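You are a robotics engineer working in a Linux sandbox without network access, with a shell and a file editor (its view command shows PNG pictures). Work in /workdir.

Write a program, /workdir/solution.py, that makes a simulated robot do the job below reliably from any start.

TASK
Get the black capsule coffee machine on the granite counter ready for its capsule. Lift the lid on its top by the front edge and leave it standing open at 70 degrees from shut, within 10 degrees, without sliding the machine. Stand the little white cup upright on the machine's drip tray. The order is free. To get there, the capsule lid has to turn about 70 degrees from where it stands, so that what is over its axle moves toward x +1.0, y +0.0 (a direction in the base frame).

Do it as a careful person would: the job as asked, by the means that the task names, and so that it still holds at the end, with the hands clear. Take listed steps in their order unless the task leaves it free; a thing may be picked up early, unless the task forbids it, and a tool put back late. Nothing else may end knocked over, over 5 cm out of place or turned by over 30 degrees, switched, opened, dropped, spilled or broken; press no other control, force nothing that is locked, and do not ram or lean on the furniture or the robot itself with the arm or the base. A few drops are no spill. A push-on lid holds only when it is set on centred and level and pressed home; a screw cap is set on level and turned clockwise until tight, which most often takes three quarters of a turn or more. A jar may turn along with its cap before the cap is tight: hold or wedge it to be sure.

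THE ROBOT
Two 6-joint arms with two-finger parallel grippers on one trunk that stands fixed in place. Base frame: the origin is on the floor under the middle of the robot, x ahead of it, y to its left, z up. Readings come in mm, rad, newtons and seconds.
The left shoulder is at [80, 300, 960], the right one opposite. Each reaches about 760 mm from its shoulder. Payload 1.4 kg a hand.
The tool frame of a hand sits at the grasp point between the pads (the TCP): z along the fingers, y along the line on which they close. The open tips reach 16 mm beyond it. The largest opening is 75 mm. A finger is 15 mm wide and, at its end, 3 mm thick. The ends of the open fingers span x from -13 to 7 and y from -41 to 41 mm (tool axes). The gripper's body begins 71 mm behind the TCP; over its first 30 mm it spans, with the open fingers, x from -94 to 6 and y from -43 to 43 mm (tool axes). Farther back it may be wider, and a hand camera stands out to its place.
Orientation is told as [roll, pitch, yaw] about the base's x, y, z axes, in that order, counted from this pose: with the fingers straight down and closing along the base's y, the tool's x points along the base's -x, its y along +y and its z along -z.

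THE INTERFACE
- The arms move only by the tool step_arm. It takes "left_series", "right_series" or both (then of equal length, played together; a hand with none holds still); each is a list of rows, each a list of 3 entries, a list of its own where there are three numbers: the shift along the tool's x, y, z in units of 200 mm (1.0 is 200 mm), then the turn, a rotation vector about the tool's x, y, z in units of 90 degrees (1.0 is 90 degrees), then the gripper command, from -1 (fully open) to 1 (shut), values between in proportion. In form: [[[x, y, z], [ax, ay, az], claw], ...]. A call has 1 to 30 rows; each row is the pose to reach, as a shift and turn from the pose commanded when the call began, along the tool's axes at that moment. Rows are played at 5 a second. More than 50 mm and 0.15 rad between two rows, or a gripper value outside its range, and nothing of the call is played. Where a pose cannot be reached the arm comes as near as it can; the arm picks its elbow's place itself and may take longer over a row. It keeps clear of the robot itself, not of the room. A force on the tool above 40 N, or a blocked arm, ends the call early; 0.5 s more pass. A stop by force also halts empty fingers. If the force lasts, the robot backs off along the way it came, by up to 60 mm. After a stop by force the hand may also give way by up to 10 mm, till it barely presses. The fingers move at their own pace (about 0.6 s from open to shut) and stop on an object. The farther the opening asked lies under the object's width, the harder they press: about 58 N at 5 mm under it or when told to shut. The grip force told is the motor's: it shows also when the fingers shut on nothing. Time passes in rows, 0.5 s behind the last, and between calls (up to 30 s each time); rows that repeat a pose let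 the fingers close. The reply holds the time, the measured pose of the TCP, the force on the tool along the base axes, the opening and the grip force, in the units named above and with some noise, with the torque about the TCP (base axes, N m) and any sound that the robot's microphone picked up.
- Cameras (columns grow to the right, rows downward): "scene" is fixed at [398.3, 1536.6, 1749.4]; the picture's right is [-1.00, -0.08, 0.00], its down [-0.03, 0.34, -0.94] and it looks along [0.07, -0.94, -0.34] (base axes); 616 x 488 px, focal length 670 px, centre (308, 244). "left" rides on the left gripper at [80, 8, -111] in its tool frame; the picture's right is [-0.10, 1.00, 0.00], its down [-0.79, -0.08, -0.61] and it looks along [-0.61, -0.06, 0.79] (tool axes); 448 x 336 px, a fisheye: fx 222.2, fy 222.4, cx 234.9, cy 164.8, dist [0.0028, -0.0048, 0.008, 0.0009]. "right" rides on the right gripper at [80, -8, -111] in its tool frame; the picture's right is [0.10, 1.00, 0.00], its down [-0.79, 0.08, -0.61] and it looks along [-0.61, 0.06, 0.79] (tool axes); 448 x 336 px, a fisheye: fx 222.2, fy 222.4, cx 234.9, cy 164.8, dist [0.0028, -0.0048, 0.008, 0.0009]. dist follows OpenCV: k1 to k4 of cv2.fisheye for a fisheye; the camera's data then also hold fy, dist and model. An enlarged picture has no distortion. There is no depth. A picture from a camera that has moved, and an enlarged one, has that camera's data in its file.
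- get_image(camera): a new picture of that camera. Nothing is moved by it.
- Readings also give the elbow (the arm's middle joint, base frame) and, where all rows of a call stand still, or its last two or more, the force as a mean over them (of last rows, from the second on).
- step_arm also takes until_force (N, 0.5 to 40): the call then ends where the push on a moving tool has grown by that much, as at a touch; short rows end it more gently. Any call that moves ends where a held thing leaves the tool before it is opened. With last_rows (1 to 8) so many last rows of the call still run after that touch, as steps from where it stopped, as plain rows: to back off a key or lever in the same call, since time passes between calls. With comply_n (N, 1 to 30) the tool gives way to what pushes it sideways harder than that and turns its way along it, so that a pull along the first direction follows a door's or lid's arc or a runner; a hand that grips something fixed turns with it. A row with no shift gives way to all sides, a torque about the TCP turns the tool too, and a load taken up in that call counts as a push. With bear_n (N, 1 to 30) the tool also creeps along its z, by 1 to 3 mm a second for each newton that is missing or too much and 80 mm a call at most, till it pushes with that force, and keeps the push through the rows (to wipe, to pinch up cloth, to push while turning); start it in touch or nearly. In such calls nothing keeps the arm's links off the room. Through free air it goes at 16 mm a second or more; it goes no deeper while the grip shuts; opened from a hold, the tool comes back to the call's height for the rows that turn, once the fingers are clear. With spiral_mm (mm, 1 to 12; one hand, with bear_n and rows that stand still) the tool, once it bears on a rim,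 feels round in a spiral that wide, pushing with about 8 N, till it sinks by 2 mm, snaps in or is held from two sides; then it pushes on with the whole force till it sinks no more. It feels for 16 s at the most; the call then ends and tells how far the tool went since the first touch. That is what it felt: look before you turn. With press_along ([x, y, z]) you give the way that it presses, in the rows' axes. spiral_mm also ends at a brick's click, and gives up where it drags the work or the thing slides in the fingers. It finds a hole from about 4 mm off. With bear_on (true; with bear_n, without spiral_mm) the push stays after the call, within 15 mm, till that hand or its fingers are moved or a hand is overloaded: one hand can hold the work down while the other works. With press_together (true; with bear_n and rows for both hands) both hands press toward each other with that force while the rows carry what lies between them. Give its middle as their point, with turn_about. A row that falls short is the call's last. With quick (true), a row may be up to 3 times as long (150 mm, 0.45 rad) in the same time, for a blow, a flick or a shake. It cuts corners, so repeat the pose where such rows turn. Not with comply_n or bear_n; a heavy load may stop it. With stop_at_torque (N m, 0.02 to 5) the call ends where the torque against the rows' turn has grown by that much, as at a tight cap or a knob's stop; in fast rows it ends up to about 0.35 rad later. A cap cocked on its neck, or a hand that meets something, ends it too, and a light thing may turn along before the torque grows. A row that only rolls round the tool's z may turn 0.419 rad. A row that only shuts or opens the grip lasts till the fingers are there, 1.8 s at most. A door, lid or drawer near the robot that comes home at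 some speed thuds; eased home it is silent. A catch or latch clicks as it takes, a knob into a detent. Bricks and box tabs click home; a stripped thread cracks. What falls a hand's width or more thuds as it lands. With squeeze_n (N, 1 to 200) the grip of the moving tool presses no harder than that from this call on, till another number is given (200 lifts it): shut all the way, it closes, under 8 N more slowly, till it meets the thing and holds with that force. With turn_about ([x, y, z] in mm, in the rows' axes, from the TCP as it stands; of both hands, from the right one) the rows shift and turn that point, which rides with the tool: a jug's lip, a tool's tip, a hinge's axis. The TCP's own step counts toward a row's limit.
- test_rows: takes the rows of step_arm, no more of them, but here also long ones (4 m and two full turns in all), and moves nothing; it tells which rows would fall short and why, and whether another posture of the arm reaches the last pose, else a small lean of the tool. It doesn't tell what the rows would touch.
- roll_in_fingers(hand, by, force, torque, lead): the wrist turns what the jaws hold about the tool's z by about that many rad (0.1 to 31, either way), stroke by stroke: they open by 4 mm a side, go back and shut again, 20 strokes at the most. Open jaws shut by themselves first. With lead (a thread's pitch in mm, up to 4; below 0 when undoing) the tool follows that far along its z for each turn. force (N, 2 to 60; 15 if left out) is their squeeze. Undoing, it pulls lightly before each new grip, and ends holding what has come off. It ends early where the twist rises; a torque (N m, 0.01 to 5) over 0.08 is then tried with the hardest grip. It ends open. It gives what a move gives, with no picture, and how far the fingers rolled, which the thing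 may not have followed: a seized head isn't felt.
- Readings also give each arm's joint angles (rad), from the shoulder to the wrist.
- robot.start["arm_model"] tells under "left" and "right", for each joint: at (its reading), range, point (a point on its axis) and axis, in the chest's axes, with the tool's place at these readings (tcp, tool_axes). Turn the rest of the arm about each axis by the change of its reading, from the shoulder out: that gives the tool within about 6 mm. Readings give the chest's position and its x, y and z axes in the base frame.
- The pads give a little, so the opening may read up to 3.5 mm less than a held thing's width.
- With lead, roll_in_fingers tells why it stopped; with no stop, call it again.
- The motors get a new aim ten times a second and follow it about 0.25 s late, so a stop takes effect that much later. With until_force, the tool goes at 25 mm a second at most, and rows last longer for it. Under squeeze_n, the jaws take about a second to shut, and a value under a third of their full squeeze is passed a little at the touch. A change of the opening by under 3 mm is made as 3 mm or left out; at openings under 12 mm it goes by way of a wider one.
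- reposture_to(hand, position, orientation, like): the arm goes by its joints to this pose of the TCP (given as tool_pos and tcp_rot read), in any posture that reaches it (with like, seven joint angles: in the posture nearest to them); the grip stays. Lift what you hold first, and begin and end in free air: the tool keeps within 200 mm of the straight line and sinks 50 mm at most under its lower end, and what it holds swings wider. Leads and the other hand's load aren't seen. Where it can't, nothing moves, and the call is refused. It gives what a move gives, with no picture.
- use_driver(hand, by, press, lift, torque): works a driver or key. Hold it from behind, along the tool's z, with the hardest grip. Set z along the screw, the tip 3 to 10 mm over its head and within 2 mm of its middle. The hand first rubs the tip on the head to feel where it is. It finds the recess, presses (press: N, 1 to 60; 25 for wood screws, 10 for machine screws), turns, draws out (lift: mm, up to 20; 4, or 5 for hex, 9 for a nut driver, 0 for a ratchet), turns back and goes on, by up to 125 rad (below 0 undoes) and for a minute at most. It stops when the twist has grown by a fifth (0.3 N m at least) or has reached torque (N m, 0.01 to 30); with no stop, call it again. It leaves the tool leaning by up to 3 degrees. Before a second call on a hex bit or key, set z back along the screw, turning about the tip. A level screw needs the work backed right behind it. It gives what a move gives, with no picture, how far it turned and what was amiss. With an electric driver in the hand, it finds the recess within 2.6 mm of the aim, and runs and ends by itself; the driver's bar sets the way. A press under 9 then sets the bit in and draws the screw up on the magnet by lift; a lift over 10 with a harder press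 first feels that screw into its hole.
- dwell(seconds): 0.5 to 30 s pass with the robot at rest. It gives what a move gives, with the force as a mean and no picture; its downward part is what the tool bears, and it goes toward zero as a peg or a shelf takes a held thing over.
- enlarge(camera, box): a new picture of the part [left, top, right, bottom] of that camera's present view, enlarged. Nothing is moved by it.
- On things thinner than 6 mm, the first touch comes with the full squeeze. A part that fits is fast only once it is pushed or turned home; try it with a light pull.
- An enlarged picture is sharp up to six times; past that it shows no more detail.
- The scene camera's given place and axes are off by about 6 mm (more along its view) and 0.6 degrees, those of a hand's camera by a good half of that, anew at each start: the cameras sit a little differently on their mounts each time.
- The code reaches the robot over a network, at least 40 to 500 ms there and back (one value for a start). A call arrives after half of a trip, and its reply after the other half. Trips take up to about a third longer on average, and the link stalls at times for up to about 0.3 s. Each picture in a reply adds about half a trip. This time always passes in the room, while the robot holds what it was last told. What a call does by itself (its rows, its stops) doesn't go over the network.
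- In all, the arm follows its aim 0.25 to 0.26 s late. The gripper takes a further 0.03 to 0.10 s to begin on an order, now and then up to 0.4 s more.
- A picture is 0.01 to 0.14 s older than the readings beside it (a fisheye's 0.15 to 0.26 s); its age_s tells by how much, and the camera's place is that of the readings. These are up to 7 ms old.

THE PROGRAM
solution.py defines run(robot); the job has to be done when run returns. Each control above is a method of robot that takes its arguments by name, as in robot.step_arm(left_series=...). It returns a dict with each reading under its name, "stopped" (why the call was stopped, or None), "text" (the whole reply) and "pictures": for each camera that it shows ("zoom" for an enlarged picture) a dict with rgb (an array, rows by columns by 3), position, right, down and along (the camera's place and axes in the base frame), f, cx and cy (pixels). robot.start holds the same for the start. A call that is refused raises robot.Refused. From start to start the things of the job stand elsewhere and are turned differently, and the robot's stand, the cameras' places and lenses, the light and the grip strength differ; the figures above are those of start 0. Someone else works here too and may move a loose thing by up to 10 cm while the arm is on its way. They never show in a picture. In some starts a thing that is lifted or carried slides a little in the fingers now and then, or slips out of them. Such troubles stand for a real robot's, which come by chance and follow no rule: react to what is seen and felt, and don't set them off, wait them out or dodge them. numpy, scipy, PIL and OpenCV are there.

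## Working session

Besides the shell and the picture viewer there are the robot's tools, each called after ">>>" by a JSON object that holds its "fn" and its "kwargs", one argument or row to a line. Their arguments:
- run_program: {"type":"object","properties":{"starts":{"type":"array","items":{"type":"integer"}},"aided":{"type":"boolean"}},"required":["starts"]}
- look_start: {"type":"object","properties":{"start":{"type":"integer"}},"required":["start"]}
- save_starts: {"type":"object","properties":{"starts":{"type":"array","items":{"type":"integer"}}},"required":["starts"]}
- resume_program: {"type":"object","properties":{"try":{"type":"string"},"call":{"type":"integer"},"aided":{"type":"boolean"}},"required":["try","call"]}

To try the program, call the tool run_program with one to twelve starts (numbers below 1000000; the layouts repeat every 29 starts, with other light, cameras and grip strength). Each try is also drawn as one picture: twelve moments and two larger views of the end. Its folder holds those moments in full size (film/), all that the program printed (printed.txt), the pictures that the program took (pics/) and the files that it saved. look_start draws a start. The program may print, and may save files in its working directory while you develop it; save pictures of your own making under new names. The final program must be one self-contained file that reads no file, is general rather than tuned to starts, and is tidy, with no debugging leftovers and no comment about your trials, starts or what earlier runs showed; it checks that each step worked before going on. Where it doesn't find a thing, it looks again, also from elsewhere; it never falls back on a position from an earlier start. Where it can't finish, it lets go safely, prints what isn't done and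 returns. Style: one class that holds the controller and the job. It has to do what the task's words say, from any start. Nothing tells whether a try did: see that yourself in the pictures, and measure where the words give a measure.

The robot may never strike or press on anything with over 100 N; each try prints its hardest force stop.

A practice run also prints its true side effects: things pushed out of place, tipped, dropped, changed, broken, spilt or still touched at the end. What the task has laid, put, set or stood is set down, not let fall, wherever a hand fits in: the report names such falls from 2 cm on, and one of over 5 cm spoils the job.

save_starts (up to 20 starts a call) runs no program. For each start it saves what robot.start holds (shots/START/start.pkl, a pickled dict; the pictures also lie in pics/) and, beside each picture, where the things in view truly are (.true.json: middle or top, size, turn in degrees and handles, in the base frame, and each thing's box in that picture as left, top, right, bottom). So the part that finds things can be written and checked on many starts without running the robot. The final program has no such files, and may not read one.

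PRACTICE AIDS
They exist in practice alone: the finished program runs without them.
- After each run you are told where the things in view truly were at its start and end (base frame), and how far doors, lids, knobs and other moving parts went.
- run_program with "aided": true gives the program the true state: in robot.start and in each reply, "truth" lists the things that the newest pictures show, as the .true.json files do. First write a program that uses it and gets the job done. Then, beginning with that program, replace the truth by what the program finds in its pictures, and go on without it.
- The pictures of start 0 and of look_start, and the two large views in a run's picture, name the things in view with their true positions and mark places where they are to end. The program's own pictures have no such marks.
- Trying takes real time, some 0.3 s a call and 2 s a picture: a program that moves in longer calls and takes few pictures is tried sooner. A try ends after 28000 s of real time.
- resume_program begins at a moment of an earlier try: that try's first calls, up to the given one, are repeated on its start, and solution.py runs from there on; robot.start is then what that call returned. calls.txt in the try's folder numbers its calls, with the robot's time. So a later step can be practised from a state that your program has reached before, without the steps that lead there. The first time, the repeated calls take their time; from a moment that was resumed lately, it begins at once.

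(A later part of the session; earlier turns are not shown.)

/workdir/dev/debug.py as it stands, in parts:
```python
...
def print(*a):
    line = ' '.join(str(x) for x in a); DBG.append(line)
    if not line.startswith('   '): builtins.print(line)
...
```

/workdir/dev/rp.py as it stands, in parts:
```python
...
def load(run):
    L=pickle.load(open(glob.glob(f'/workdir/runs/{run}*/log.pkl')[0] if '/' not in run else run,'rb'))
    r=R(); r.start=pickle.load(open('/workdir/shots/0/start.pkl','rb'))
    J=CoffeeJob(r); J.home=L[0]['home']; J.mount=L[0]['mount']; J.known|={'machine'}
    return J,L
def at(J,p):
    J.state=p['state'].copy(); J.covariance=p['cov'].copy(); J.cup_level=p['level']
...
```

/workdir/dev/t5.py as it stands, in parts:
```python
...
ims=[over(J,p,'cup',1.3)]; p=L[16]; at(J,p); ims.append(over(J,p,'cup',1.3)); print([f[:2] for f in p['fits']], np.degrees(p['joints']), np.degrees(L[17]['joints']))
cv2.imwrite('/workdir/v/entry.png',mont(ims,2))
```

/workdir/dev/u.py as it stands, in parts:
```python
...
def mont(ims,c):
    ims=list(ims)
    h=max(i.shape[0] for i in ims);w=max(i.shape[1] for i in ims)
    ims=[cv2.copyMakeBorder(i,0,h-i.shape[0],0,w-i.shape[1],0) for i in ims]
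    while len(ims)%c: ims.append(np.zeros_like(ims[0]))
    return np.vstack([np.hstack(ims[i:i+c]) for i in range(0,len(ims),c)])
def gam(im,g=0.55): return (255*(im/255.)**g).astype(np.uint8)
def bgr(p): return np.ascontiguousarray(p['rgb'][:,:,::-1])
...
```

```bash
cd /workdir; cat runs/030_start17/dbg.txt | tail -n +150; cat dev/debug.py; cat dev/rp.py; ls runs/030_start17 runs/030_start17/pics | head -120
```

```text
   pic 36
The left arm stopped early: stopped in row 5 (left hand): the held thing left the tool; the commanded pose is now the measured one
   TEXT ['stopped in row 5 (left hand): the held thing left the tool; the commanded pose is now the measured one']
   slide l [29.3  0.6 75.7] err [ -2.5 -92.5   1.4] inf F [ 0.4 -1.2  0.7] w 0.0 t 283.3
The fingers do not hold the cup.
   grip l 75.0 75.0 0.1 [ 27.  -92.3  76.9] F [ 0.2 -0.1 -0.2]
   slide l [-25.8 -92.7  87.5] err [0.3 0.5 0. ] 0.6 F [ 3.8 -2.   0. ] w 75.0 t 289.9
   sight 38 r machine 0.81 OK [504.4 199.6 915.3  -0.4  69.4]
   capsule [662. -98.]
   sight 38 r cup 1.0 OK [523.8  96.1]
   find_cup True 1.0 handle [240.   0.]
   sight 39 r machine 0.63 OK [504.4 199.6 915.3  -0.3  69.4]
   capsule [662. -98.]
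   sight 39 r cup 1.0 OK [523.6  96.5]
   find_cup True 0.96 handle [0. 0.]
   sight 40 r machine 0.57 OK [504.4 199.7 915.4  -0.3  69.4]
   capsule [662. -98.]
   sight 40 r cup 0.93 OK [523.8  96.3]
   find_cup True 0.89 handle [10. 10.]
   sight 41 r machine 0.77 OK [504.4 199.7 915.4  -0.4  69.4]
   capsule [660. -98.]
   sight 41 r cup 1.0 OK [523.8  96.5]
   find_cup True 1.0 handle [10. 10.]
   sight 42 r machine 0.81 OK [504.4 199.7 915.3  -0.4  69.4]
   capsule [660. -98.]
   sight 42 r cup 0.9 OK [523.   96.1]
   find_cup True 0.97 handle [10.  11.3]
   PLAN left az 5 open 75.0 grasp [-5.  -0.4 42. ] pitch 12 from [523.   96.1 915.3] to [546.3 199.4 932.3] turn -5 handle [10.  11.3]
   sight 43 l machine 0.71 OK [504.5 199.8 915.3  -0.4  69.4]
   sight 44 l machine 0.59 OK [504.4 199.8 915.2  -0.4  69.4]
   capsule [658. -96.]
   sight 44 l cup 1.0 OK [523.   97.7]
   find_cup True 0.97 handle [10.  11.3]
   PLAN left az 5 open 75.0 grasp [-5.  -0.4 42. ] pitch 12 from [523.   97.7 915.2] to [546.4 199.5 932.2] turn -5 handle [10.  11.3]
   sight 45 l cup 1.0 OK [522.5  96.6]
   find_cup True 0.92 handle [10.  11.3]
   stands_at True
   slide l [ -39.1 -108.5   54. ] err [-0.4 -0.3 -1.2] 1.3 F [0.6 0.4 2.8] w 75.0 t 340.8
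   slide l [  13.7 -103.5   42. ] err [0.9 0.  2. ] 2.2 F [-3.8  2.7  1.4] w 75.0 t 344.7
   pic 46
   grip l 0 64.0 52.1 [  16. -104.   45.] F [-2.9  1.7  0.7]
   slide l [  16.6 -102.8   59. ] err [ 0.9 -1.5  3.4] 3.8 F [ 3.2 -2.2 -1.6] w 64.0 t 349.8
   pic 47
   slide l [  27.1 -102.6   76. ] err [-1.1  0.9 -2.6] 3.0 F [ 0.3 -0.3 -4. ] w 65.1 t 351.8
   pic 48
The left arm stopped early: stopped in row 1 (left hand): the held thing left the tool; the commanded pose is now the measured one
   TEXT ['stopped in row 1 (left hand): the held thing left the tool; the commanded pose is now the measured one']
   slide l [31.1 -0.7 78. ] err [ -3.9 -99.4   2.3] inf F [ 1.  -0.6 -2.1] w 0.0 t 353.2
The fingers do not hold the cup.
   grip l 75.0 75.0 0.1 [  27.6 -100.5   79.6] F [-0.6  0.1 -0.1]
   slide l [-27.8 -99.8  88.2] err [ 0.2  0.2 -1. ] 1.0 F [ 2.9 -1.6  0.7] w 75.0 t 360.0
   sight 50 r machine 0.83 OK [504.5 199.8 915.2  -0.4  69.4]
   capsule [660.4 -98.8]
   sight 50 r cup 1.0 OK [518.6  95.3]
   find_cup True 1.0 handle [0. 0.]
   sight 51 r machine 0.66 OK [504.7 199.9 915.2  -0.4  69.4]
   capsule [660.4 -98.8]
   sight 51 r cup 1.0 OK [518.8  95.9]
   find_cup True 0.98 handle [0. 0.]
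   sight 52 r machine 0.59 OK [504.6 199.9 915.2  -0.4  69.4]
   capsule [660.4 -98.8]
   sight 52 r cup 0.94 OK [518.7  95.7]
   find_cup True 0.96 handle [15.   8.3]
   sight 53 r machine 0.74 OK [504.7 199.9 915.2  -0.4  69.4]
   capsule [657.2 -96.4]
   sight 53 r cup 1.0 OK [518.8  95.9]
   find_cup True 1.0 handle [15.   8.3]
   sight 54 r machine 0.8 OK [504.6 199.9 915.2  -0.4  69.4]
   capsule [657.2 -96.4]
   sight 54 r cup 0.9 OK [518.3  95.5]
   find_cup True 0.99 handle [15.   8.5]
   sight 55 r machine 0.78 OK [504.6 199.9 915.2  -0.4  69.4]
   capsule [660.9 -99.7]
   sight 55 r cup 1.0 OK [518.7  95.3]
   find_cup True 1.0 handle [15.   8.5]
   PLAN left az -10 open 75.0 grasp [-4.9  0.9 42. ] pitch 12 from [518.7  95.3 915.2] to [551.8 199.6 932.2] turn 10 handle [15.   8.5]
   sight 56 l machine 0.77 OK [504.8 200.  915.1  -0.5  69.4]
   sight 57 l machine 0.79 OK [504.7 199.9 915.1  -0.4  69.5]
   capsule [660.9 -99.7]
   sight 57 l cup 0.92 OK [518.3  95.8]
   find_cup True 0.9 handle [15. 15.]
   PLAN left az -10 open 75.0 grasp [-4.9  0.9 42. ] pitch 12 from [518.3  95.8 915.2] to [551.8 199.6 932.2] turn 10 handle [15. 15.]
   sight 58 l cup 0.96 OK [519.2  97.2]
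   find_cup True 0.91 handle [15.  21.8]
   stands_at True
   slide l [-41.9 -93.   54. ] err [ 0.5 -0.7  0.7] 1.2 F [ 0.1 -0.4  1.4] w 74.8 t 417.8
   slide l [  10.4 -101.8   42. ] err [ 0.2 -1.   1. ] 1.4 F [-5.6  3.2  1.2] w 74.8 t 421.8
   pic 59
   grip l 0 60.1 51.7 [  10.7 -102.4   43.2] F [-2.9  0.7  0.9]
   slide l [   9.9 -103.8   57.1] err [ 0.2 -0.5  3.5] 3.6 F [-0.4  1.  -4.4] w 61.3 t 426.8
   pic 60
   slide l [  30.6 -104.5   74.1] err [-1.6 -0.3 -1.2] 2.0 F [-4.   4.4 -3.2] w 60.1 t 430.1
   pic 61
   slide l [34.6 -0.5 76.1] err [ 0.   0.2 -0.2] 0.3 F [ 3.9 -1.1 -1.6] w 60.1 t 436.0
   pic 62
   slide l [42.6 -0.5 70.1] err [ 1.6 -0.3  4.2] 4.6 F [-4.4 -0.3  4.5] w 60.1 t 442.1
   pic 63
   slide l [44.9 -1.1 70.4] err [ 2.4 -0.6  4.3] 5.0 F [-6.1  1.4  0. ] w 60.1 t 443.7
   slide l [44.9 -1.1 66.4] err [ 4.2 -1.3  8.4] 9.5 F [-0.9 -0.4  3.7] w 60.1 t 444.9
   grip l 75.0 75.0 0.1 [48.  -2.1 72.7] F [-0.5  0.1  2.7]
   slide l [-5.7 -1.5 82. ] err [-0.9  0.6 -0. ] 1.0 F [2.2 0.1 2.4] w 75.0 t 450.9
   sight 64 l machine 0.0 REJ [504.6 199.9 915.2  -0.4  69.5]
   capsule [660.9 -99.7]
   sight 64 l cup 0.9 OK [554.4 195.5]
   find_cup True 0.9 handle [195.    1.1]
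   sight 65 l lid 0.69 OK [505.2 206.5 915.2  -0.9  70.1]
   LID 70.1
The lid stands open at 70 degrees.
The cup stands on the drip tray.
   cal left [ 0.4 -0.2  0.1  3.3 -1.5  0.1] [-1.2 -0.7  0.9  2.4  1.9 -0.3  1.1 -0.2 -2.9]
   cal right [-0.5  0.1 -0.6  4.1  1.2 -1.5] [ 0.1  0.9 -1.3  3.8  0.4 -3.   2.2  5.9  4.4]


import pickle, time
np.set_printoptions(precision=1, suppress=True, linewidth=220)
LOG = []
PICS = True
import builtins
DBG = []
def print(*a):
    line = ' '.join(str(x) for x in a); DBG.append(line)
    if not line.startswith('   '): builtins.print(line)
def _wrap(name, show):
    f = getattr(CoffeeJob, name)
    def g(self, *a, **k):
        r = f(self, *a, **k); show(self, r, *a, **k); return r
    setattr(CoffeeJob, name, g)
def _m(J, T): return (inverse(J.frame('machine')) @ T)[:3, 3] if 'machine' in J.known else T[:3, 3]
def _pic(J, p, hand):
    if 0 < J.width(hand) < 70 and J.opening[hand] == 0: print('   pic', len(LOG))
    LOG.append(dict(p, state=J.state.copy(), cov=J.covariance.copy(), level=J.cup_level, fits=[], home=J.home, mount=J.mount, t=J.readings['time_s']))
def _sight(J, r, p, thing, guesses=()):
    LOG[-1]['fits'].append((thing, r, J.state.copy(), J.cup_level))
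    x = J.state
    print('   sight', len(LOG) - 1, p['hand'][0], thing, round(r, 2), 'OK' if r else 'REJ', {'cup': x[41:43], 'fingers': x[STATE[p['hand']]][12:15]}.get(thing, np.r_[x[36:39], x[39:41] / DEG]))
def _slide(J, r, hand, goal, force=(0, 0, 0), **k):
    print('   slide', hand[0], _m(J, goal), 'err', J.true_pose(hand)[:3, 3] - goal[:3, 3], round(r, 1), 'F', np.array(J.readings[hand + '_ft_force']), 'w', J.width(hand), 't', J.readings['time_s'])
    if force is CUP_WEIGHT and k.get('tolerance') == 4 and PICS: J.take_picture(hand)
def _travel(J, r, hand, goal):
    if not r: print('   TRAVEL FAILED', hand, _m(J, goal), np.degrees(J.joints_for(hand, goal)))
def _grip(J, r, hand, opening, **k):
    if opening == 0 and PICS: J.take_picture(hand)
    print('   grip', hand[0], opening, J.width(hand), J.readings[hand + '_gripper_force'], _m(J, J.true_pose(hand)), 'F', np.array(J.readings[hand + '_ft_force']))
def _send(J, r, hand, *a, **k):
    x = [l for l in J.readings['text'].split('\n') if not l.startswith(('left_', 'right_', 'time_s', 'chest', 'left joints', 'right joints', 'stops so far'))]
    if x: print('   TEXT', x)
def _cup(J, r, p, *a):
    print('   find_cup', r, round(float(J.cup_scores(p, J.frame('cup')[None, :3, 3])[0]), 2), 'handle', np.array(J.handle()) / [DEG, 1])
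def _caps(J, r, p): print('   capsule', J.capsule)
def _plan(J, r):
    hold, st = r
    print('   PLAN', hold.hand, 'az', hold.azimuth, 'open', hold.opening, 'grasp', hold.grasp[:3, 3], 'pitch', round(np.degrees(np.arcsin(-hold.grasp[2, 2]))), 'from', st[0][:3, 3], 'to', st[-1][:3, 3], 'turn', round(np.degrees(np.arctan2(st[-1][1, 0], st[-1][0, 0]))), 'handle', np.array(J.handle()) / [DEG, 1])
def _ml(J, r): print('   LID', round(J.lid_angle(), 1))
def _sa(J, r, *a): print('   stands_at', r)
for n, f in dict(measure_lid=_ml, cup_stands_at=_sa, plan_move=_plan, take_picture=_pic, sight=_sight, slide=_slide, travel=_travel, grip=_grip, send=_send, find_cup=_cup, find_capsule=_caps).items(): _wrap(n, f)
def run(robot):
    J = CoffeeJob(robot)
    try: J.work()
    finally:
        for h in SIDE: print('   cal', h, np.degrees(J.state[STATE[h]][:6]), J.state[STATE[h]][6:15])
        pickle.dump(LOG, open('log.pkl', 'wb')); open('dbg.txt', 'w').write('\n'.join(DBG) + '\n')
# replay helpers on saved logs
import sys,pickle,glob,numpy as np,cv2
sys.path.insert(0,'/workdir/src'); sys.path.insert(0,'/workdir/dev')
from all import *
from u import mont,gam,bgr
class R: pass
def load(run):
    L=pickle.load(open(glob.glob(f'/workdir/runs/{run}*/log.pkl')[0] if '/' not in run else run,'rb'))
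    r=R(); r.start=pickle.load(open('/workdir/shots/0/start.pkl','rb'))
    J=CoffeeJob(r); J.home=L[0]['home']; J.mount=L[0]['mount']; J.known|={'machine'}
    return J,L
def at(J,p):
    J.state=p['state'].copy(); J.covariance=p['cov'].copy(); J.cup_level=p['level']
def over(J,p,thing,S=1.5,state=None,text=''):
    im=cv2.resize(gam(bgr(p),0.8),None,fx=S,fy=S,interpolation=cv2.INTER_CUBIC)
    pts,_,_=J.outline(p,thing,J.state if state is None else state); px=project(p,pts); bl=sample(J.blind(p,thing),px,0)
    for (u,v),b in zip(px,bl): cv2.circle(im,(int(u*S),int(v*S)),1,(0,0,255) if b else (0,255,0),-1)
    cv2.putText(im,text,(5,18),0,0.55,(0,255,255),2)
    return im
runs/030_start17:
calls.txt
dbg.txt
film
film.png
log.pkl
pics
printed.txt
solution.py

runs/030_start17/pics:
000_left.json
000_left.png
000_right.json
000_right.png
000_scene.json
000_scene.png
004_left.json
004_left.png
008_right.json
008_right.png
010_right.json
010_right.png
014_left.json
014_left.png
017_left.json
017_left.png
019_left.json
019_left.png
022_left.json
022_left.png
024_left.json
024_left.png
052_left.json
052_left.png
074_left.json
074_left.png
078_right.json
078_right.png
081_right.json
081_right.png
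083_right.json
083_right.png
086_right.json
086_right.png
088_right.json
088_right.png
096_right.json
096_right.png
101_right.json
101_right.png
109_right.json
109_right.png
119_right.json
119_right.png
121_right.json
121_right.png
124_right.json
124_right.png
126_right.json
126_right.png
128_right.json
128_right.png
131_right.json
131_right.png
133_right.json
133_right.png
142_right.json
142_right.png
144_right.json
144_right.png
148_right.json
148_right.png
159_right.json
159_right.png
162_right.json
162_right.png
164_right.json
164_right.png
168_left.json
168_left.png
170_left.json
170_left.png
172_left.json
172_left.png
179_left.json
179_left.png
182_left.json
182_left.png
185_left.json
185_left.png
188_left.json
188_left.png
196_right.json
196_right.png
198_right.json
198_right.png
200_right.json
200_right.png
202_right.json
202_right.png
205_right.json
205_right.png
208_left.json
208_left.png
210_left.json
210_left.png
213_left.json
213_left.png
219_left.json
219_left.png
222_left.json
222_left.png
224_left.json
224_left.png
226_left.json
226_left.png
234_right.json
234_right.png
237_right.json
```

```bash
cd /workdir; cat src/b_vision.py
```

```text
def camera_pose(picture):
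    return pose(picture['position'], np.c_[picture['right'], picture['down'], picture['along']])


def project(picture, points):
    """Pixels of points given in the frame of a fisheye camera."""
    x, y, z = np.moveaxis(points, -1, 0)
    radius = np.hypot(x, y) + 1e-9
    angle = np.arctan2(radius, z)
    scale = angle * np.polyval(np.r_[picture['dist'][::-1], 1], angle ** 2) / radius
    return np.stack([picture['cx'] + picture['f'] * scale * x, picture['cy'] + picture['fy'] * scale * y], -1)


def sample(image, pixels, order=1):
    return map_coordinates(image, [pixels[..., 1] - 0.5, pixels[..., 0] - 0.5], order=order, mode='nearest')


def blur(image, sigma):
    return cv2.GaussianBlur(image.astype(np.float32), (0, 0), sigma)


def widen(maps, width):
    """Edge maps that also answer some pixels away from an edge."""
    kernel = np.ones((2 * width - 1,) * 2, np.uint8)
    return np.array([blur(cv2.dilate(layer, kernel), 0.6 * width) for layer in maps])


def look_up(maps, directions, pixels):
    columns, rows = np.moveaxis(np.clip(pixels, 0, np.array(maps.shape[:0:-1]) - 1).astype(int), -1, 0)
    return maps[directions, rows, columns]


def fill_hull(mask, pixels):
    cv2.fillConvexPoly(mask, cv2.convexHull(np.clip(pixels, -2000, 2000).astype(np.int32)), 1)


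def blind_mask(picture, tool_to_camera, parts):
    """Pixels that show the given parts of the hand or lie outside the lens's circle."""
    rows, columns = np.indices(picture['rgb'].shape[:2])
    mask = (np.hypot(columns - picture['cx'], rows - picture['cy']) > 1.045 * picture['f']).astype(np.uint8)
    for corners in parts:
        edges = np.linspace(corners[:, None], corners[None], 5).reshape(-1, 3)
        fill_hull(mask, project(picture, apply(tool_to_camera, edges)))
    mask = cv2.dilate(mask, np.ones((9, 9), np.uint8))
    mask[[0, 1, 2, -3, -2, -1]] = mask[:, [0, 1, 2, -3, -2, -1]] = 1
    return mask


def solid_outline(solids, everything, eye):
    """Points where the solids stand out against the room, and their outward directions."""
    points, normals = [], []
    for place, half, radius in solids:
        local_eye = apply(inverse(place), eye)
        for axis, first, second, side in itertools.product(range(3), (1, -1), (1, -1), (1, -1)):
            across = [(axis + 1) % 3, (axis + 2) % 3]
            corner = half[across] * [first, second]
            sight = local_eye[across] - corner
            lean = min(1.0, radius / np.linalg.norm(sight))
            normal = lean * unit(sight) + side * np.sqrt(1 - lean ** 2) * unit(sight)[::-1] * [-1, 1]
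            if half[axis] < 1 or min(normal * [first, second]) < 0:
                continue
            count = max(2, int(half[axis] / 2.5))
            line, outward = np.zeros((2, count, 3))
            line[:, axis] = half[axis] * ((2 * np.arange(count) + 1) / count - 1)
            line[:, across], outward[:, across] = corner + radius * normal, normal
            points.append(apply(place, line))
            normals.append(outward @ place[:3, :3].T)
    points, normals = np.vstack(points), np.vstack(normals)
    rays = unit(points + 3 * normals - eye)
    travelled, nearest = np.zeros(len(rays)), np.full(len(rays), np.inf)
    for _ in range(45):
        free = distance(everything, eye + rays * travelled[:, None])
        nearest = np.minimum(nearest, free)
        travelled += np.clip(free, 4, 200)
    return points[nearest > 1], normals[nearest > 1]


def cup_outline(eye):
    """Outline of the cup's body for eyes (..., 3) given from the middle of its foot."""
    eye = eye[..., None, :]
    bearing = np.arctan2(eye[..., 1], eye[..., 0])
    half = np.arccos(np.minimum(1, CUP_RIM / np.hypot(eye[..., 0], eye[..., 1])))
    sweep, rise = np.linspace(-0.92, 0.92, 15), np.tile(np.linspace(0.12, 0.9, 9), 2)
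    rim = np.where(eye[..., 2] > CUP_HEIGHT, np.pi + sweep * (np.pi - half), sweep * half)
    angles = bearing + np.concatenate([rim, sweep * half, np.repeat([1, -1], 9) * half], -1)
    height = np.r_[np.ones(15), np.zeros(15), rise][:, None]
    points = heading(angles) * (CUP_FOOT + height * (CUP_RIM - CUP_FOOT)) + height * [0, 0, CUP_HEIGHT]
    tangents = heading(angles + np.pi / 2)
    tangents[..., 30:, :] = [0, 0, 1]
    normals = unit(np.cross(tangents, points - eye))
    return points, normals * np.sign((normals * (points - [0, 0, CUP_HEIGHT / 2])).sum(-1))[..., None]


def finger_outline(width):
    """Outline of the open fingers as their camera sees it, in the tool frame."""
    points, normals = [], []
    for side in (1, -1):
        for z in np.arange(-52, 9, 3.0):
            points.append([7, side * (width / 2 + np.interp(z, *FINGER_THICKNESS)), z])
            normals.append([0, side, 0.3])
        for z in np.arange(-20, 13, 3.0):
            points.append([np.interp(z, *FINGER_TOP), side * width / 2, z])
            normals.append([0, -side, 0])
    return np.array(points), unit(np.array(normals))


def shades(rgb, thing):
    """Two pictures in which the thing is darker than its ground.

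    The first, for the place of an edge, is linear; in the second a step of one is a full edge.
    """
    if thing == 'cup':
        blue = blur(rgb[:, :, 2], 0.7)
        return -blue, -np.log(blue + 25) / 0.4
    grey = blur(rgb.mean(2), 0.7)
    level = np.log(grey + 25)
    return grey, np.minimum(level, np.percentile(level, 70) - (0 if thing == 'fingers' else 0.15)) / 0.6


def edge_maps(level):
    """How strongly the level rises in each of twelve directions."""
    level = blur(level, 1.0)
    shifted = [cv2.warpAffine(level, np.c_[np.eye(2), 2 * heading(k * np.pi / 6)[:2]], level.shape[::-1],
                              borderMode=cv2.BORDER_REPLICATE) for k in range(12)]
    return np.array([np.clip(shifted[(k + 6) % 12] - shifted[k], 0, 1) for k in range(12)])


def direction_index(normals):
    return np.round(np.arctan2(normals[..., 1], normals[..., 0]) / (np.pi / 6)).astype(int) % 12


def find_edges(linear, level, pixels, normals, reach):
    """Offset along each normal to the best edge within reach, and that edge's strength."""
    steps = np.arange(-reach, reach + 0.01, 0.25)
    probes = pixels[:, None] + steps[:, None] * normals[:, None]
    rise = sample(level, probes + normals[:, None]) - sample(level, probes - normals[:, None])
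    best = (rise * np.exp(-0.5 * (steps / reach) ** 2)).argmax(1)
    around = steps[best][:, None] + np.arange(-2.5, 2.51, 0.25)
    profile = sample(linear, pixels[:, None] + around[..., None] * normals[:, None])
    weight = np.maximum(np.diff(profile), 0) ** 2 + 1e-9
    return (weight * (around[:, 1:] - 0.125)).sum(1) / weight.sum(1), rise[np.arange(len(best)), best]


def search_outline(picture, maps, blind, points, modes, directions, generator):
    """Mix of the outline's modes of error (each one sigma) that lays it best on the edges."""
    pixels = project(picture, points)
    doubt = np.sqrt(((project(picture, points + modes) - pixels) ** 2).sum((0, 2)).mean())
    widths = [width for width in (6, 5, 4, 3, 2, 2, 1, 1) if width < doubt + 1.5]
    trials = generator.normal(size=(int(np.clip(400 * doubt, 600, 5000)), len(modes))) * 1.3
    for width in widths:
        wide = widen(maps, width)
        wide[:, blind > 0] = 0.3
        spots = project(picture, (points + np.tensordot(trials, modes, 1)).astype(np.float32))
        scores = look_up(wide, directions, spots).mean(1) - 0.002 * (trials ** 2).sum(1)
        best = trials[np.argsort(-scores)[:40]]
        parent, plus, minus = best[generator.integers(0, [[20], [40], [40]], (3, 1000))]
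        noise = generator.normal(size=parent.shape) * min(0.3, 0.6 * width / doubt)
        trials = np.r_[best, parent + 0.5 * (plus - minus) + noise]
    return best[0], scores.max()


def unlike_granite(rgb, counter_pixels):
    """How much less warm, how much brighter in blue and how much smoother than the counter each pixel is."""
    colour = np.log(blur(rgb, 0.8) + 10)
    grey = colour.mean(2)
    grain = np.log(np.sqrt(blur((grey - blur(grey, 2.0)) ** 2, 1.5)) + 0.003)
    return [layer - np.median(sample(layer, counter_pixels))
            for layer in (colour[:, :, 2] - colour[:, :, 0], colour[:, :, 2], -grain)]
```

```bash
cd /workdir; cat dev/u.py; cat > dev/inh.py <<'EOF'
import sys; sys.path.insert(0,'/workdir/dev')
from rp import *
run=sys.argv[1]; idx=[int(a) for a in sys.argv[2].split(',')]
J,L=load(run); ims=[]
for i in idx:
    p=L[i]; at(J,p)
    im=cv2.resize(gam(bgr(p),0.8),None,fx=1.3,fy=1.3,interpolation=cv2.INTER_CUBIC)
    im=np.ascontiguousarray(im[::-1,::-1]) if len(sys.argv)>4 else im
    cv2.putText(im,f"{i} w{p['width']}",(5,18),0,0.55,(0,255,255),2)
    ims.append(im)
cv2.imwrite('/workdir/v/'+sys.argv[3],mont(ims,3))
EOF
python dev/inh.py 030_start17 59,60,61,62,63,64 a.png flip; python dev/inh.py 030_start17 34,35,36,46,47,48 b.png flip
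```

```text
import json,pickle,glob,numpy as np,cv2,sys
def mont(ims,c):
    ims=list(ims)
    h=max(i.shape[0] for i in ims);w=max(i.shape[1] for i in ims)
    ims=[cv2.copyMakeBorder(i,0,h-i.shape[0],0,w-i.shape[1],0) for i in ims]
    while len(ims)%c: ims.append(np.zeros_like(ims[0]))
    return np.vstack([np.hstack(ims[i:i+c]) for i in range(0,len(ims),c)])
def gam(im,g=0.55): return (255*(im/255.)**g).astype(np.uint8)
def bgr(p): return np.ascontiguousarray(p['rgb'][:,:,::-1])
def ray(p,u,v): return p['along']+p['right']*(u-p['cx'])/p['f']+p['down']*(v-p['cy'])/p['f']
def hit(p,u,v,ax,val):
    d=ray(p,u,v); t=(val-p['position'][ax])/d[ax]; return p['position']+t*d
def proj(p,X):
    d=np.array(X,float)-p['position']; z=d@p['along']
    return np.stack([p['cx']+p['f']*(d@p['right'])/z,p['cy']+p['f']*(d@p['down'])/z],-1)
np.set_printoptions(precision=1,suppress=True,linewidth=200)
def projc(p,X):
    d=np.array(X,float)-p['position']; x,y,z=d@p['right'],d@p['down'],d@p['along']
    if p.get('model')=='fisheye':
        r=np.hypot(x,y)+1e-9; t=np.arctan2(r,z); k=p['dist']; t=t*(1+k[0]*t**2+k[1]*t**4+k[2]*t**6+k[3]*t**8)
        return np.stack([p['cx']+p['f']*t*x/r,p['cy']+p['fy']*t*y/r],-1)
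    z=np.maximum(z,1)
    return np.stack([p['cx']+p['f']*x/z,p['cy']+p.get('fy',p['f'])*y/z],-1)
def seg(a,b,n=12): return np.linspace(np.array(a,float),np.array(b,float),n)
def boxl(x0,x1,y0,y1,z0,z1):
    L=[]
    for y in(y0,y1):
        for z in(z0,z1): L.append(seg([x0,y,z],[x1,y,z]))
        for x in(x0,x1): L.append(seg([x,y,z0],[x,y,z1]))
    for x in(x0,x1):
        for z in(z0,z1): L.append(seg([x,y0,z],[x,y1,z]))
    return L
def circ(c,r,ax=2,n=40):
    t=np.linspace(0,2*np.pi,n); P=np.zeros((n,3)); i,j=[k for k in range(3) if k!=ax]; P[:,i]=r*np.cos(t); P[:,j]=r*np.sin(t); return P+c
def draw(p,L,S=2,col=(0,255,0),g=0.7,im=None):
    if im is None: im=cv2.resize(gam(bgr(p),g),None,fx=S,fy=S,interpolation=cv2.INTER_CUBIC)
    for l in L:
        uv=np.clip(projc(p,l)*S-0.5,-5000,5000)
        cv2.polylines(im,[np.round(uv*16).astype(np.int32)],False,col,1,cv2.LINE_AA,4)
    return im
def cupaxis(t): a=np.radians(t['yaw']); return np.array(t['centre'][:2])-12.5*np.array([np.cos(a),np.sin(a)])
```

View /workdir/v/a.png

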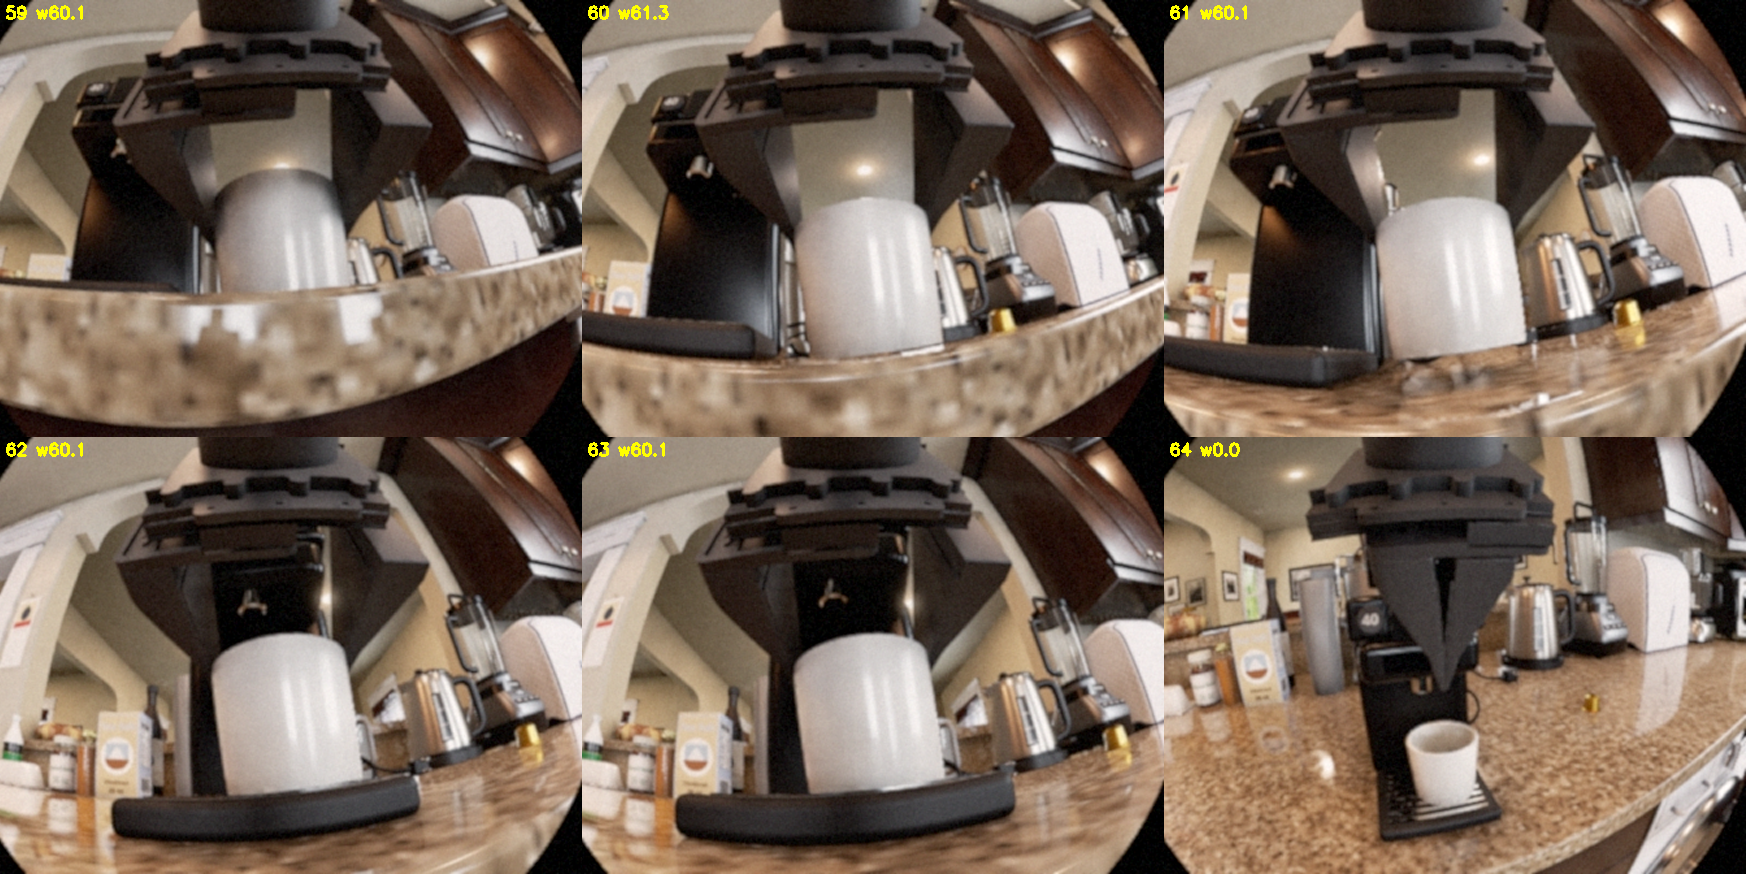

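View /workdir/v/b.png

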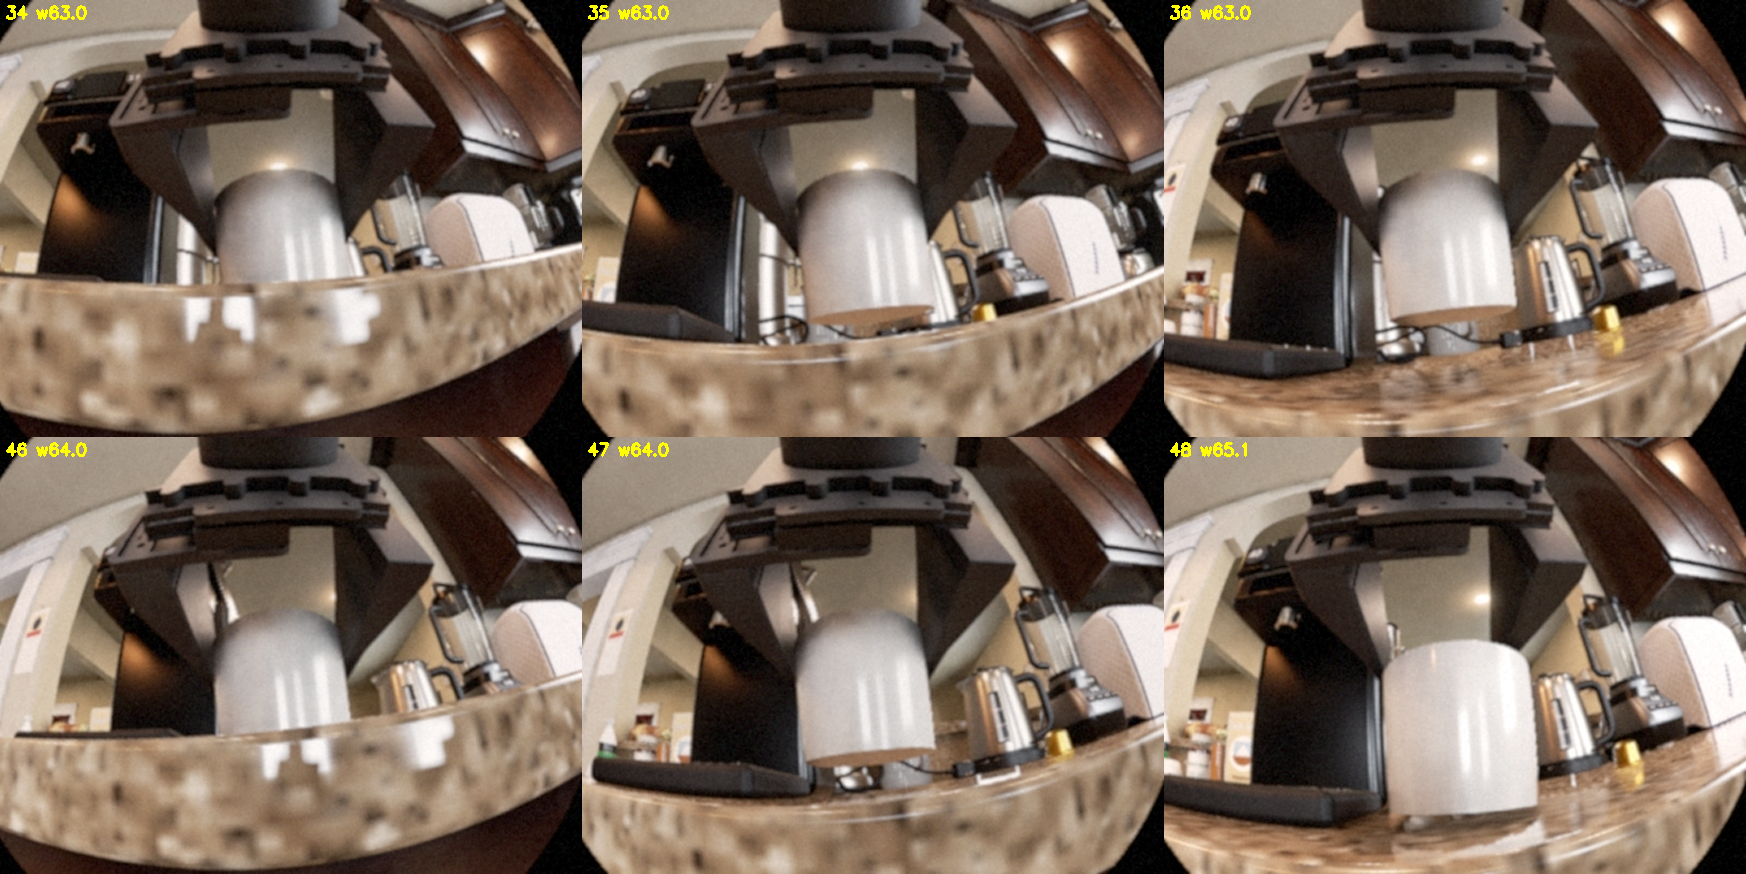

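```bash
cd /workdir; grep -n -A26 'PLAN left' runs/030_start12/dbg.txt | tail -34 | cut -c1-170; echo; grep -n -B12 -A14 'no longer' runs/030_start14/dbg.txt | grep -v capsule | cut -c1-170
```

```text
82:   PLAN left az -10 open 75.0 grasp [-4.9  0.9 42. ] pitch 12 from [524.5 -41.5 915.6] to [554.9  98.8 932.6] turn 10 handle [170.   20.3]
83-   sight 19 l machine 0.83 OK [507.7  98.6 915.7  -0.3  71.9]
84-   sight 20 l machine 0.59 OK [507.1  98.9 915.4  -0.2  71.9]
85-   capsule [ 660. -198.]
86-   sight 20 l cup 0.96 OK [524.5 -40.2]
87-   find_cup True 0.93 handle [170.   20.3]
88:   PLAN left az -10 open 75.0 grasp [-4.9  0.9 42. ] pitch 12 from [524.5 -40.2 915.4] to [555.2  98.7 932.4] turn 10 handle [170.   20.3]
89-   sight 21 l cup 0.9 OK [525.7 -39.3]
90-   find_cup True 0.84 handle [170.   20.3]
91-   stands_at True
92-   slide l [ -38.3 -128.    54. ] err [ 0.5 -0.5  0.1] 0.7 F [ 3.4 -2.5  1.6] w 74.9 t 170.7
93-   slide l [  13.9 -137.1   42. ] err [-0.4 -0.4 -0.3] 0.7 F [-4.4  3.5 -0.2] w 74.9 t 173.9
94-   pic 22
95-   grip l 0 64.4 52.3 [  13.9 -137.5   41.7] F [-2.8  1.8  0.9]
96-   slide l [  12.8 -138.5   55.7] err [-0.2  0.5 -0.5] 0.7 F [ 2.8 -2.3 -2.3] w 64.4 t 177.6
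97-   pic 23
98-   slide l [  31.1 -130.4   72.7] err [-0.4  1.1 -0.5] 1.3 F [-2.8  3.3 -1. ] w 64.4 t 179.9
99-   pic 24
100-The left arm stopped early: stopped in row 4 (left hand): the held thing left the tool; the commanded pose is now the measured one
101-   TEXT ['stopped in row 4 (left hand): the held thing left the tool; the commanded pose is now the measured one']
102-   slide l [35.2 -0.4 74.7] err [ 2.5 -1.5 11.1] inf F [-0.3 -0.7 -0.2] w 0.0 t 186.7
103-The fingers do not hold the cup.
104-   grip l 75.0 74.9 0.1 [37.7 -1.8 85.8] F [-0.3 -0.4  0.2]
105-   slide l [-15.7  -1.   96.5] err [ 0.6 -1.   0.7] 1.4 F [ 4.5 -1.8 -0.5] w 74.9 t 192.1
106-   sight 26 l machine 0.53 OK [507.2  98.7 915.5  -0.2  71.9]
107-   capsule [ 660. -198.]
108-   sight 26 l cup 0.77 OK [552.8  89.9]
109-   find_cup True 0.83 handle [0. 0.]
110-   sight 27 l lid 0.82 OK [506.9 100.  915.4  -0.1  72.4]
111-   LID 72.4
112-The lid stands open at 72 degrees.
113-The cup stands on the drip tray.
114-   cal left [ 0.1 -0.2 -0.2  4.5  1.7 -4.4] [-2.3  0.9  1.   1.7  1.3 -0.9  0.8  5.6  5.9]

56-   sight 13 r cup 0.98 OK [ 517.6 -253. ]
57-   find_cup True 0.98 handle [ 5.  11.3]
58-   PLAN right az 10 open 75.0 grasp [-4.9 -0.9 42. ] pitch 12 from [ 517.6 -253.   915.3] to [549.4 100.1 932.3] turn -10 handle [ 5.  11.3]
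59-   sight 14 r machine 0.85 OK [507.7 100.6 915.3  -0.3  71.2]
60-   sight 15 r machine 0.87 OK [507.8 100.5 915.4  -0.3  71.1]
62-   sight 15 r cup 0.9 OK [ 518.6 -252.5]
63-   find_cup True 0.94 handle [ 5.  11.6]
64-   PLAN right az 10 open 75.0 grasp [-4.9 -0.9 42. ] pitch 12 from [ 518.6 -252.5  915.4] to [549.7 100.3 932.4] turn -10 handle [ 5.  11.6]
65-   sight 16 r cup 0.91 OK [ 615.3 -264.4]
66-   find_cup True 0.86 handle [0. 0.]
67-   stands_at False
68:The cup is no longer where it stood.
69-   sight 17 r machine 0.85 OK [507.9 100.8 915.3  -0.2  71.1]
71-   sight 17 r cup 1.0 OK [ 616.8 -264.4]
72-   find_cup True 0.99 handle [0. 0.]
73-   sight 18 r machine 0.0 REJ [507.7 100.8 915.3  -0.2  71.1]
75-   sight 18 r cup 0.92 OK [ 615.6 -265.5]
76-   find_cup True 0.82 handle [0. 0.]
77-   sight 19 r machine 0.82 OK [507.6 100.5 915.3  -0.3  71.1]
79-   sight 19 r cup 0.92 OK [ 614.2 -264.4]
80-   find_cup True 0.99 handle [5.  8.1]
81-   sight 20 r machine 0.86 OK [507.5 100.6 915.3  -0.3  71.1]
```

```bash
cd /workdir; ls runs | tail -22 | tr '\n' ' '; cat > dev/inh2.py <<'EOF'
import sys; sys.path.insert(0,'/workdir/dev')
from rp import *
import os
ims=[]
for d in sorted(sum([glob.glob('/workdir/runs/%s_*'%r) for r in sys.argv[1].split(',')],[])):
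    if not os.path.exists(d+'/log.pkl'): continue
    L=pickle.load(open(d+'/log.pkl','rb'))
    idx=[i for i,p in enumerate(L) if 50<p['width']<70 and not p['fits']]
    print(os.path.basename(d),idx,[i for i,p in enumerate(L) if 1<p['width']<20 and not p['fits']])
    for i in idx:
        p=L[i]; im=np.ascontiguousarray(gam(bgr(p),0.8)[::-1,::-1][90:320,110:320])
        cv2.putText(im,f"{os.path.basename(d)[1:3]}_{os.path.basename(d)[9:]} {i} w{p['width']}",(2,12),0,0.42,(0,255,255),1); ims.append(im)
print(len(ims)); cv2.imwrite('/workdir/v/a.png',mont(ims[:54],9))
EOF
python dev/inh2.py 029,030
```

```text
026_start6 026_start7 027_start0 027_start1 027_start2 027_start27 028_start0 028_start1 028_start4 028_start8 029_start1 029_start10 029_start11 029_start19 029_start20 029_start21 030_start12 030_start14 030_start17 030_start20 030_start24 030_start9 029_start1 [22, 23, 24, 25, 26] [13, 14, 15]
029_start10 [22, 23, 24, 25, 26] [13, 14, 15]
029_start11 [14, 15, 16, 17, 18] []
029_start19 [22, 23, 28, 29, 30, 31, 32] [13, 14, 15]
029_start20 [] []
029_start21 [22, 23, 24, 25, 26] [13, 14, 15]
030_start12 [22, 23, 24] [13, 14, 15]
030_start14 [35, 36, 37, 38, 39] [23, 24, 25]
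030_start17 [34, 35, 36, 46, 47, 48, 59, 60, 61, 62, 63] [15, 16, 17, 25, 26, 27]
030_start20 [14, 15, 16, 17, 18] []
030_start24 [28, 29, 30, 31, 32] [16, 17, 18]
030_start9 [22, 23, 24, 25, 26] [13, 14, 15]
61
```

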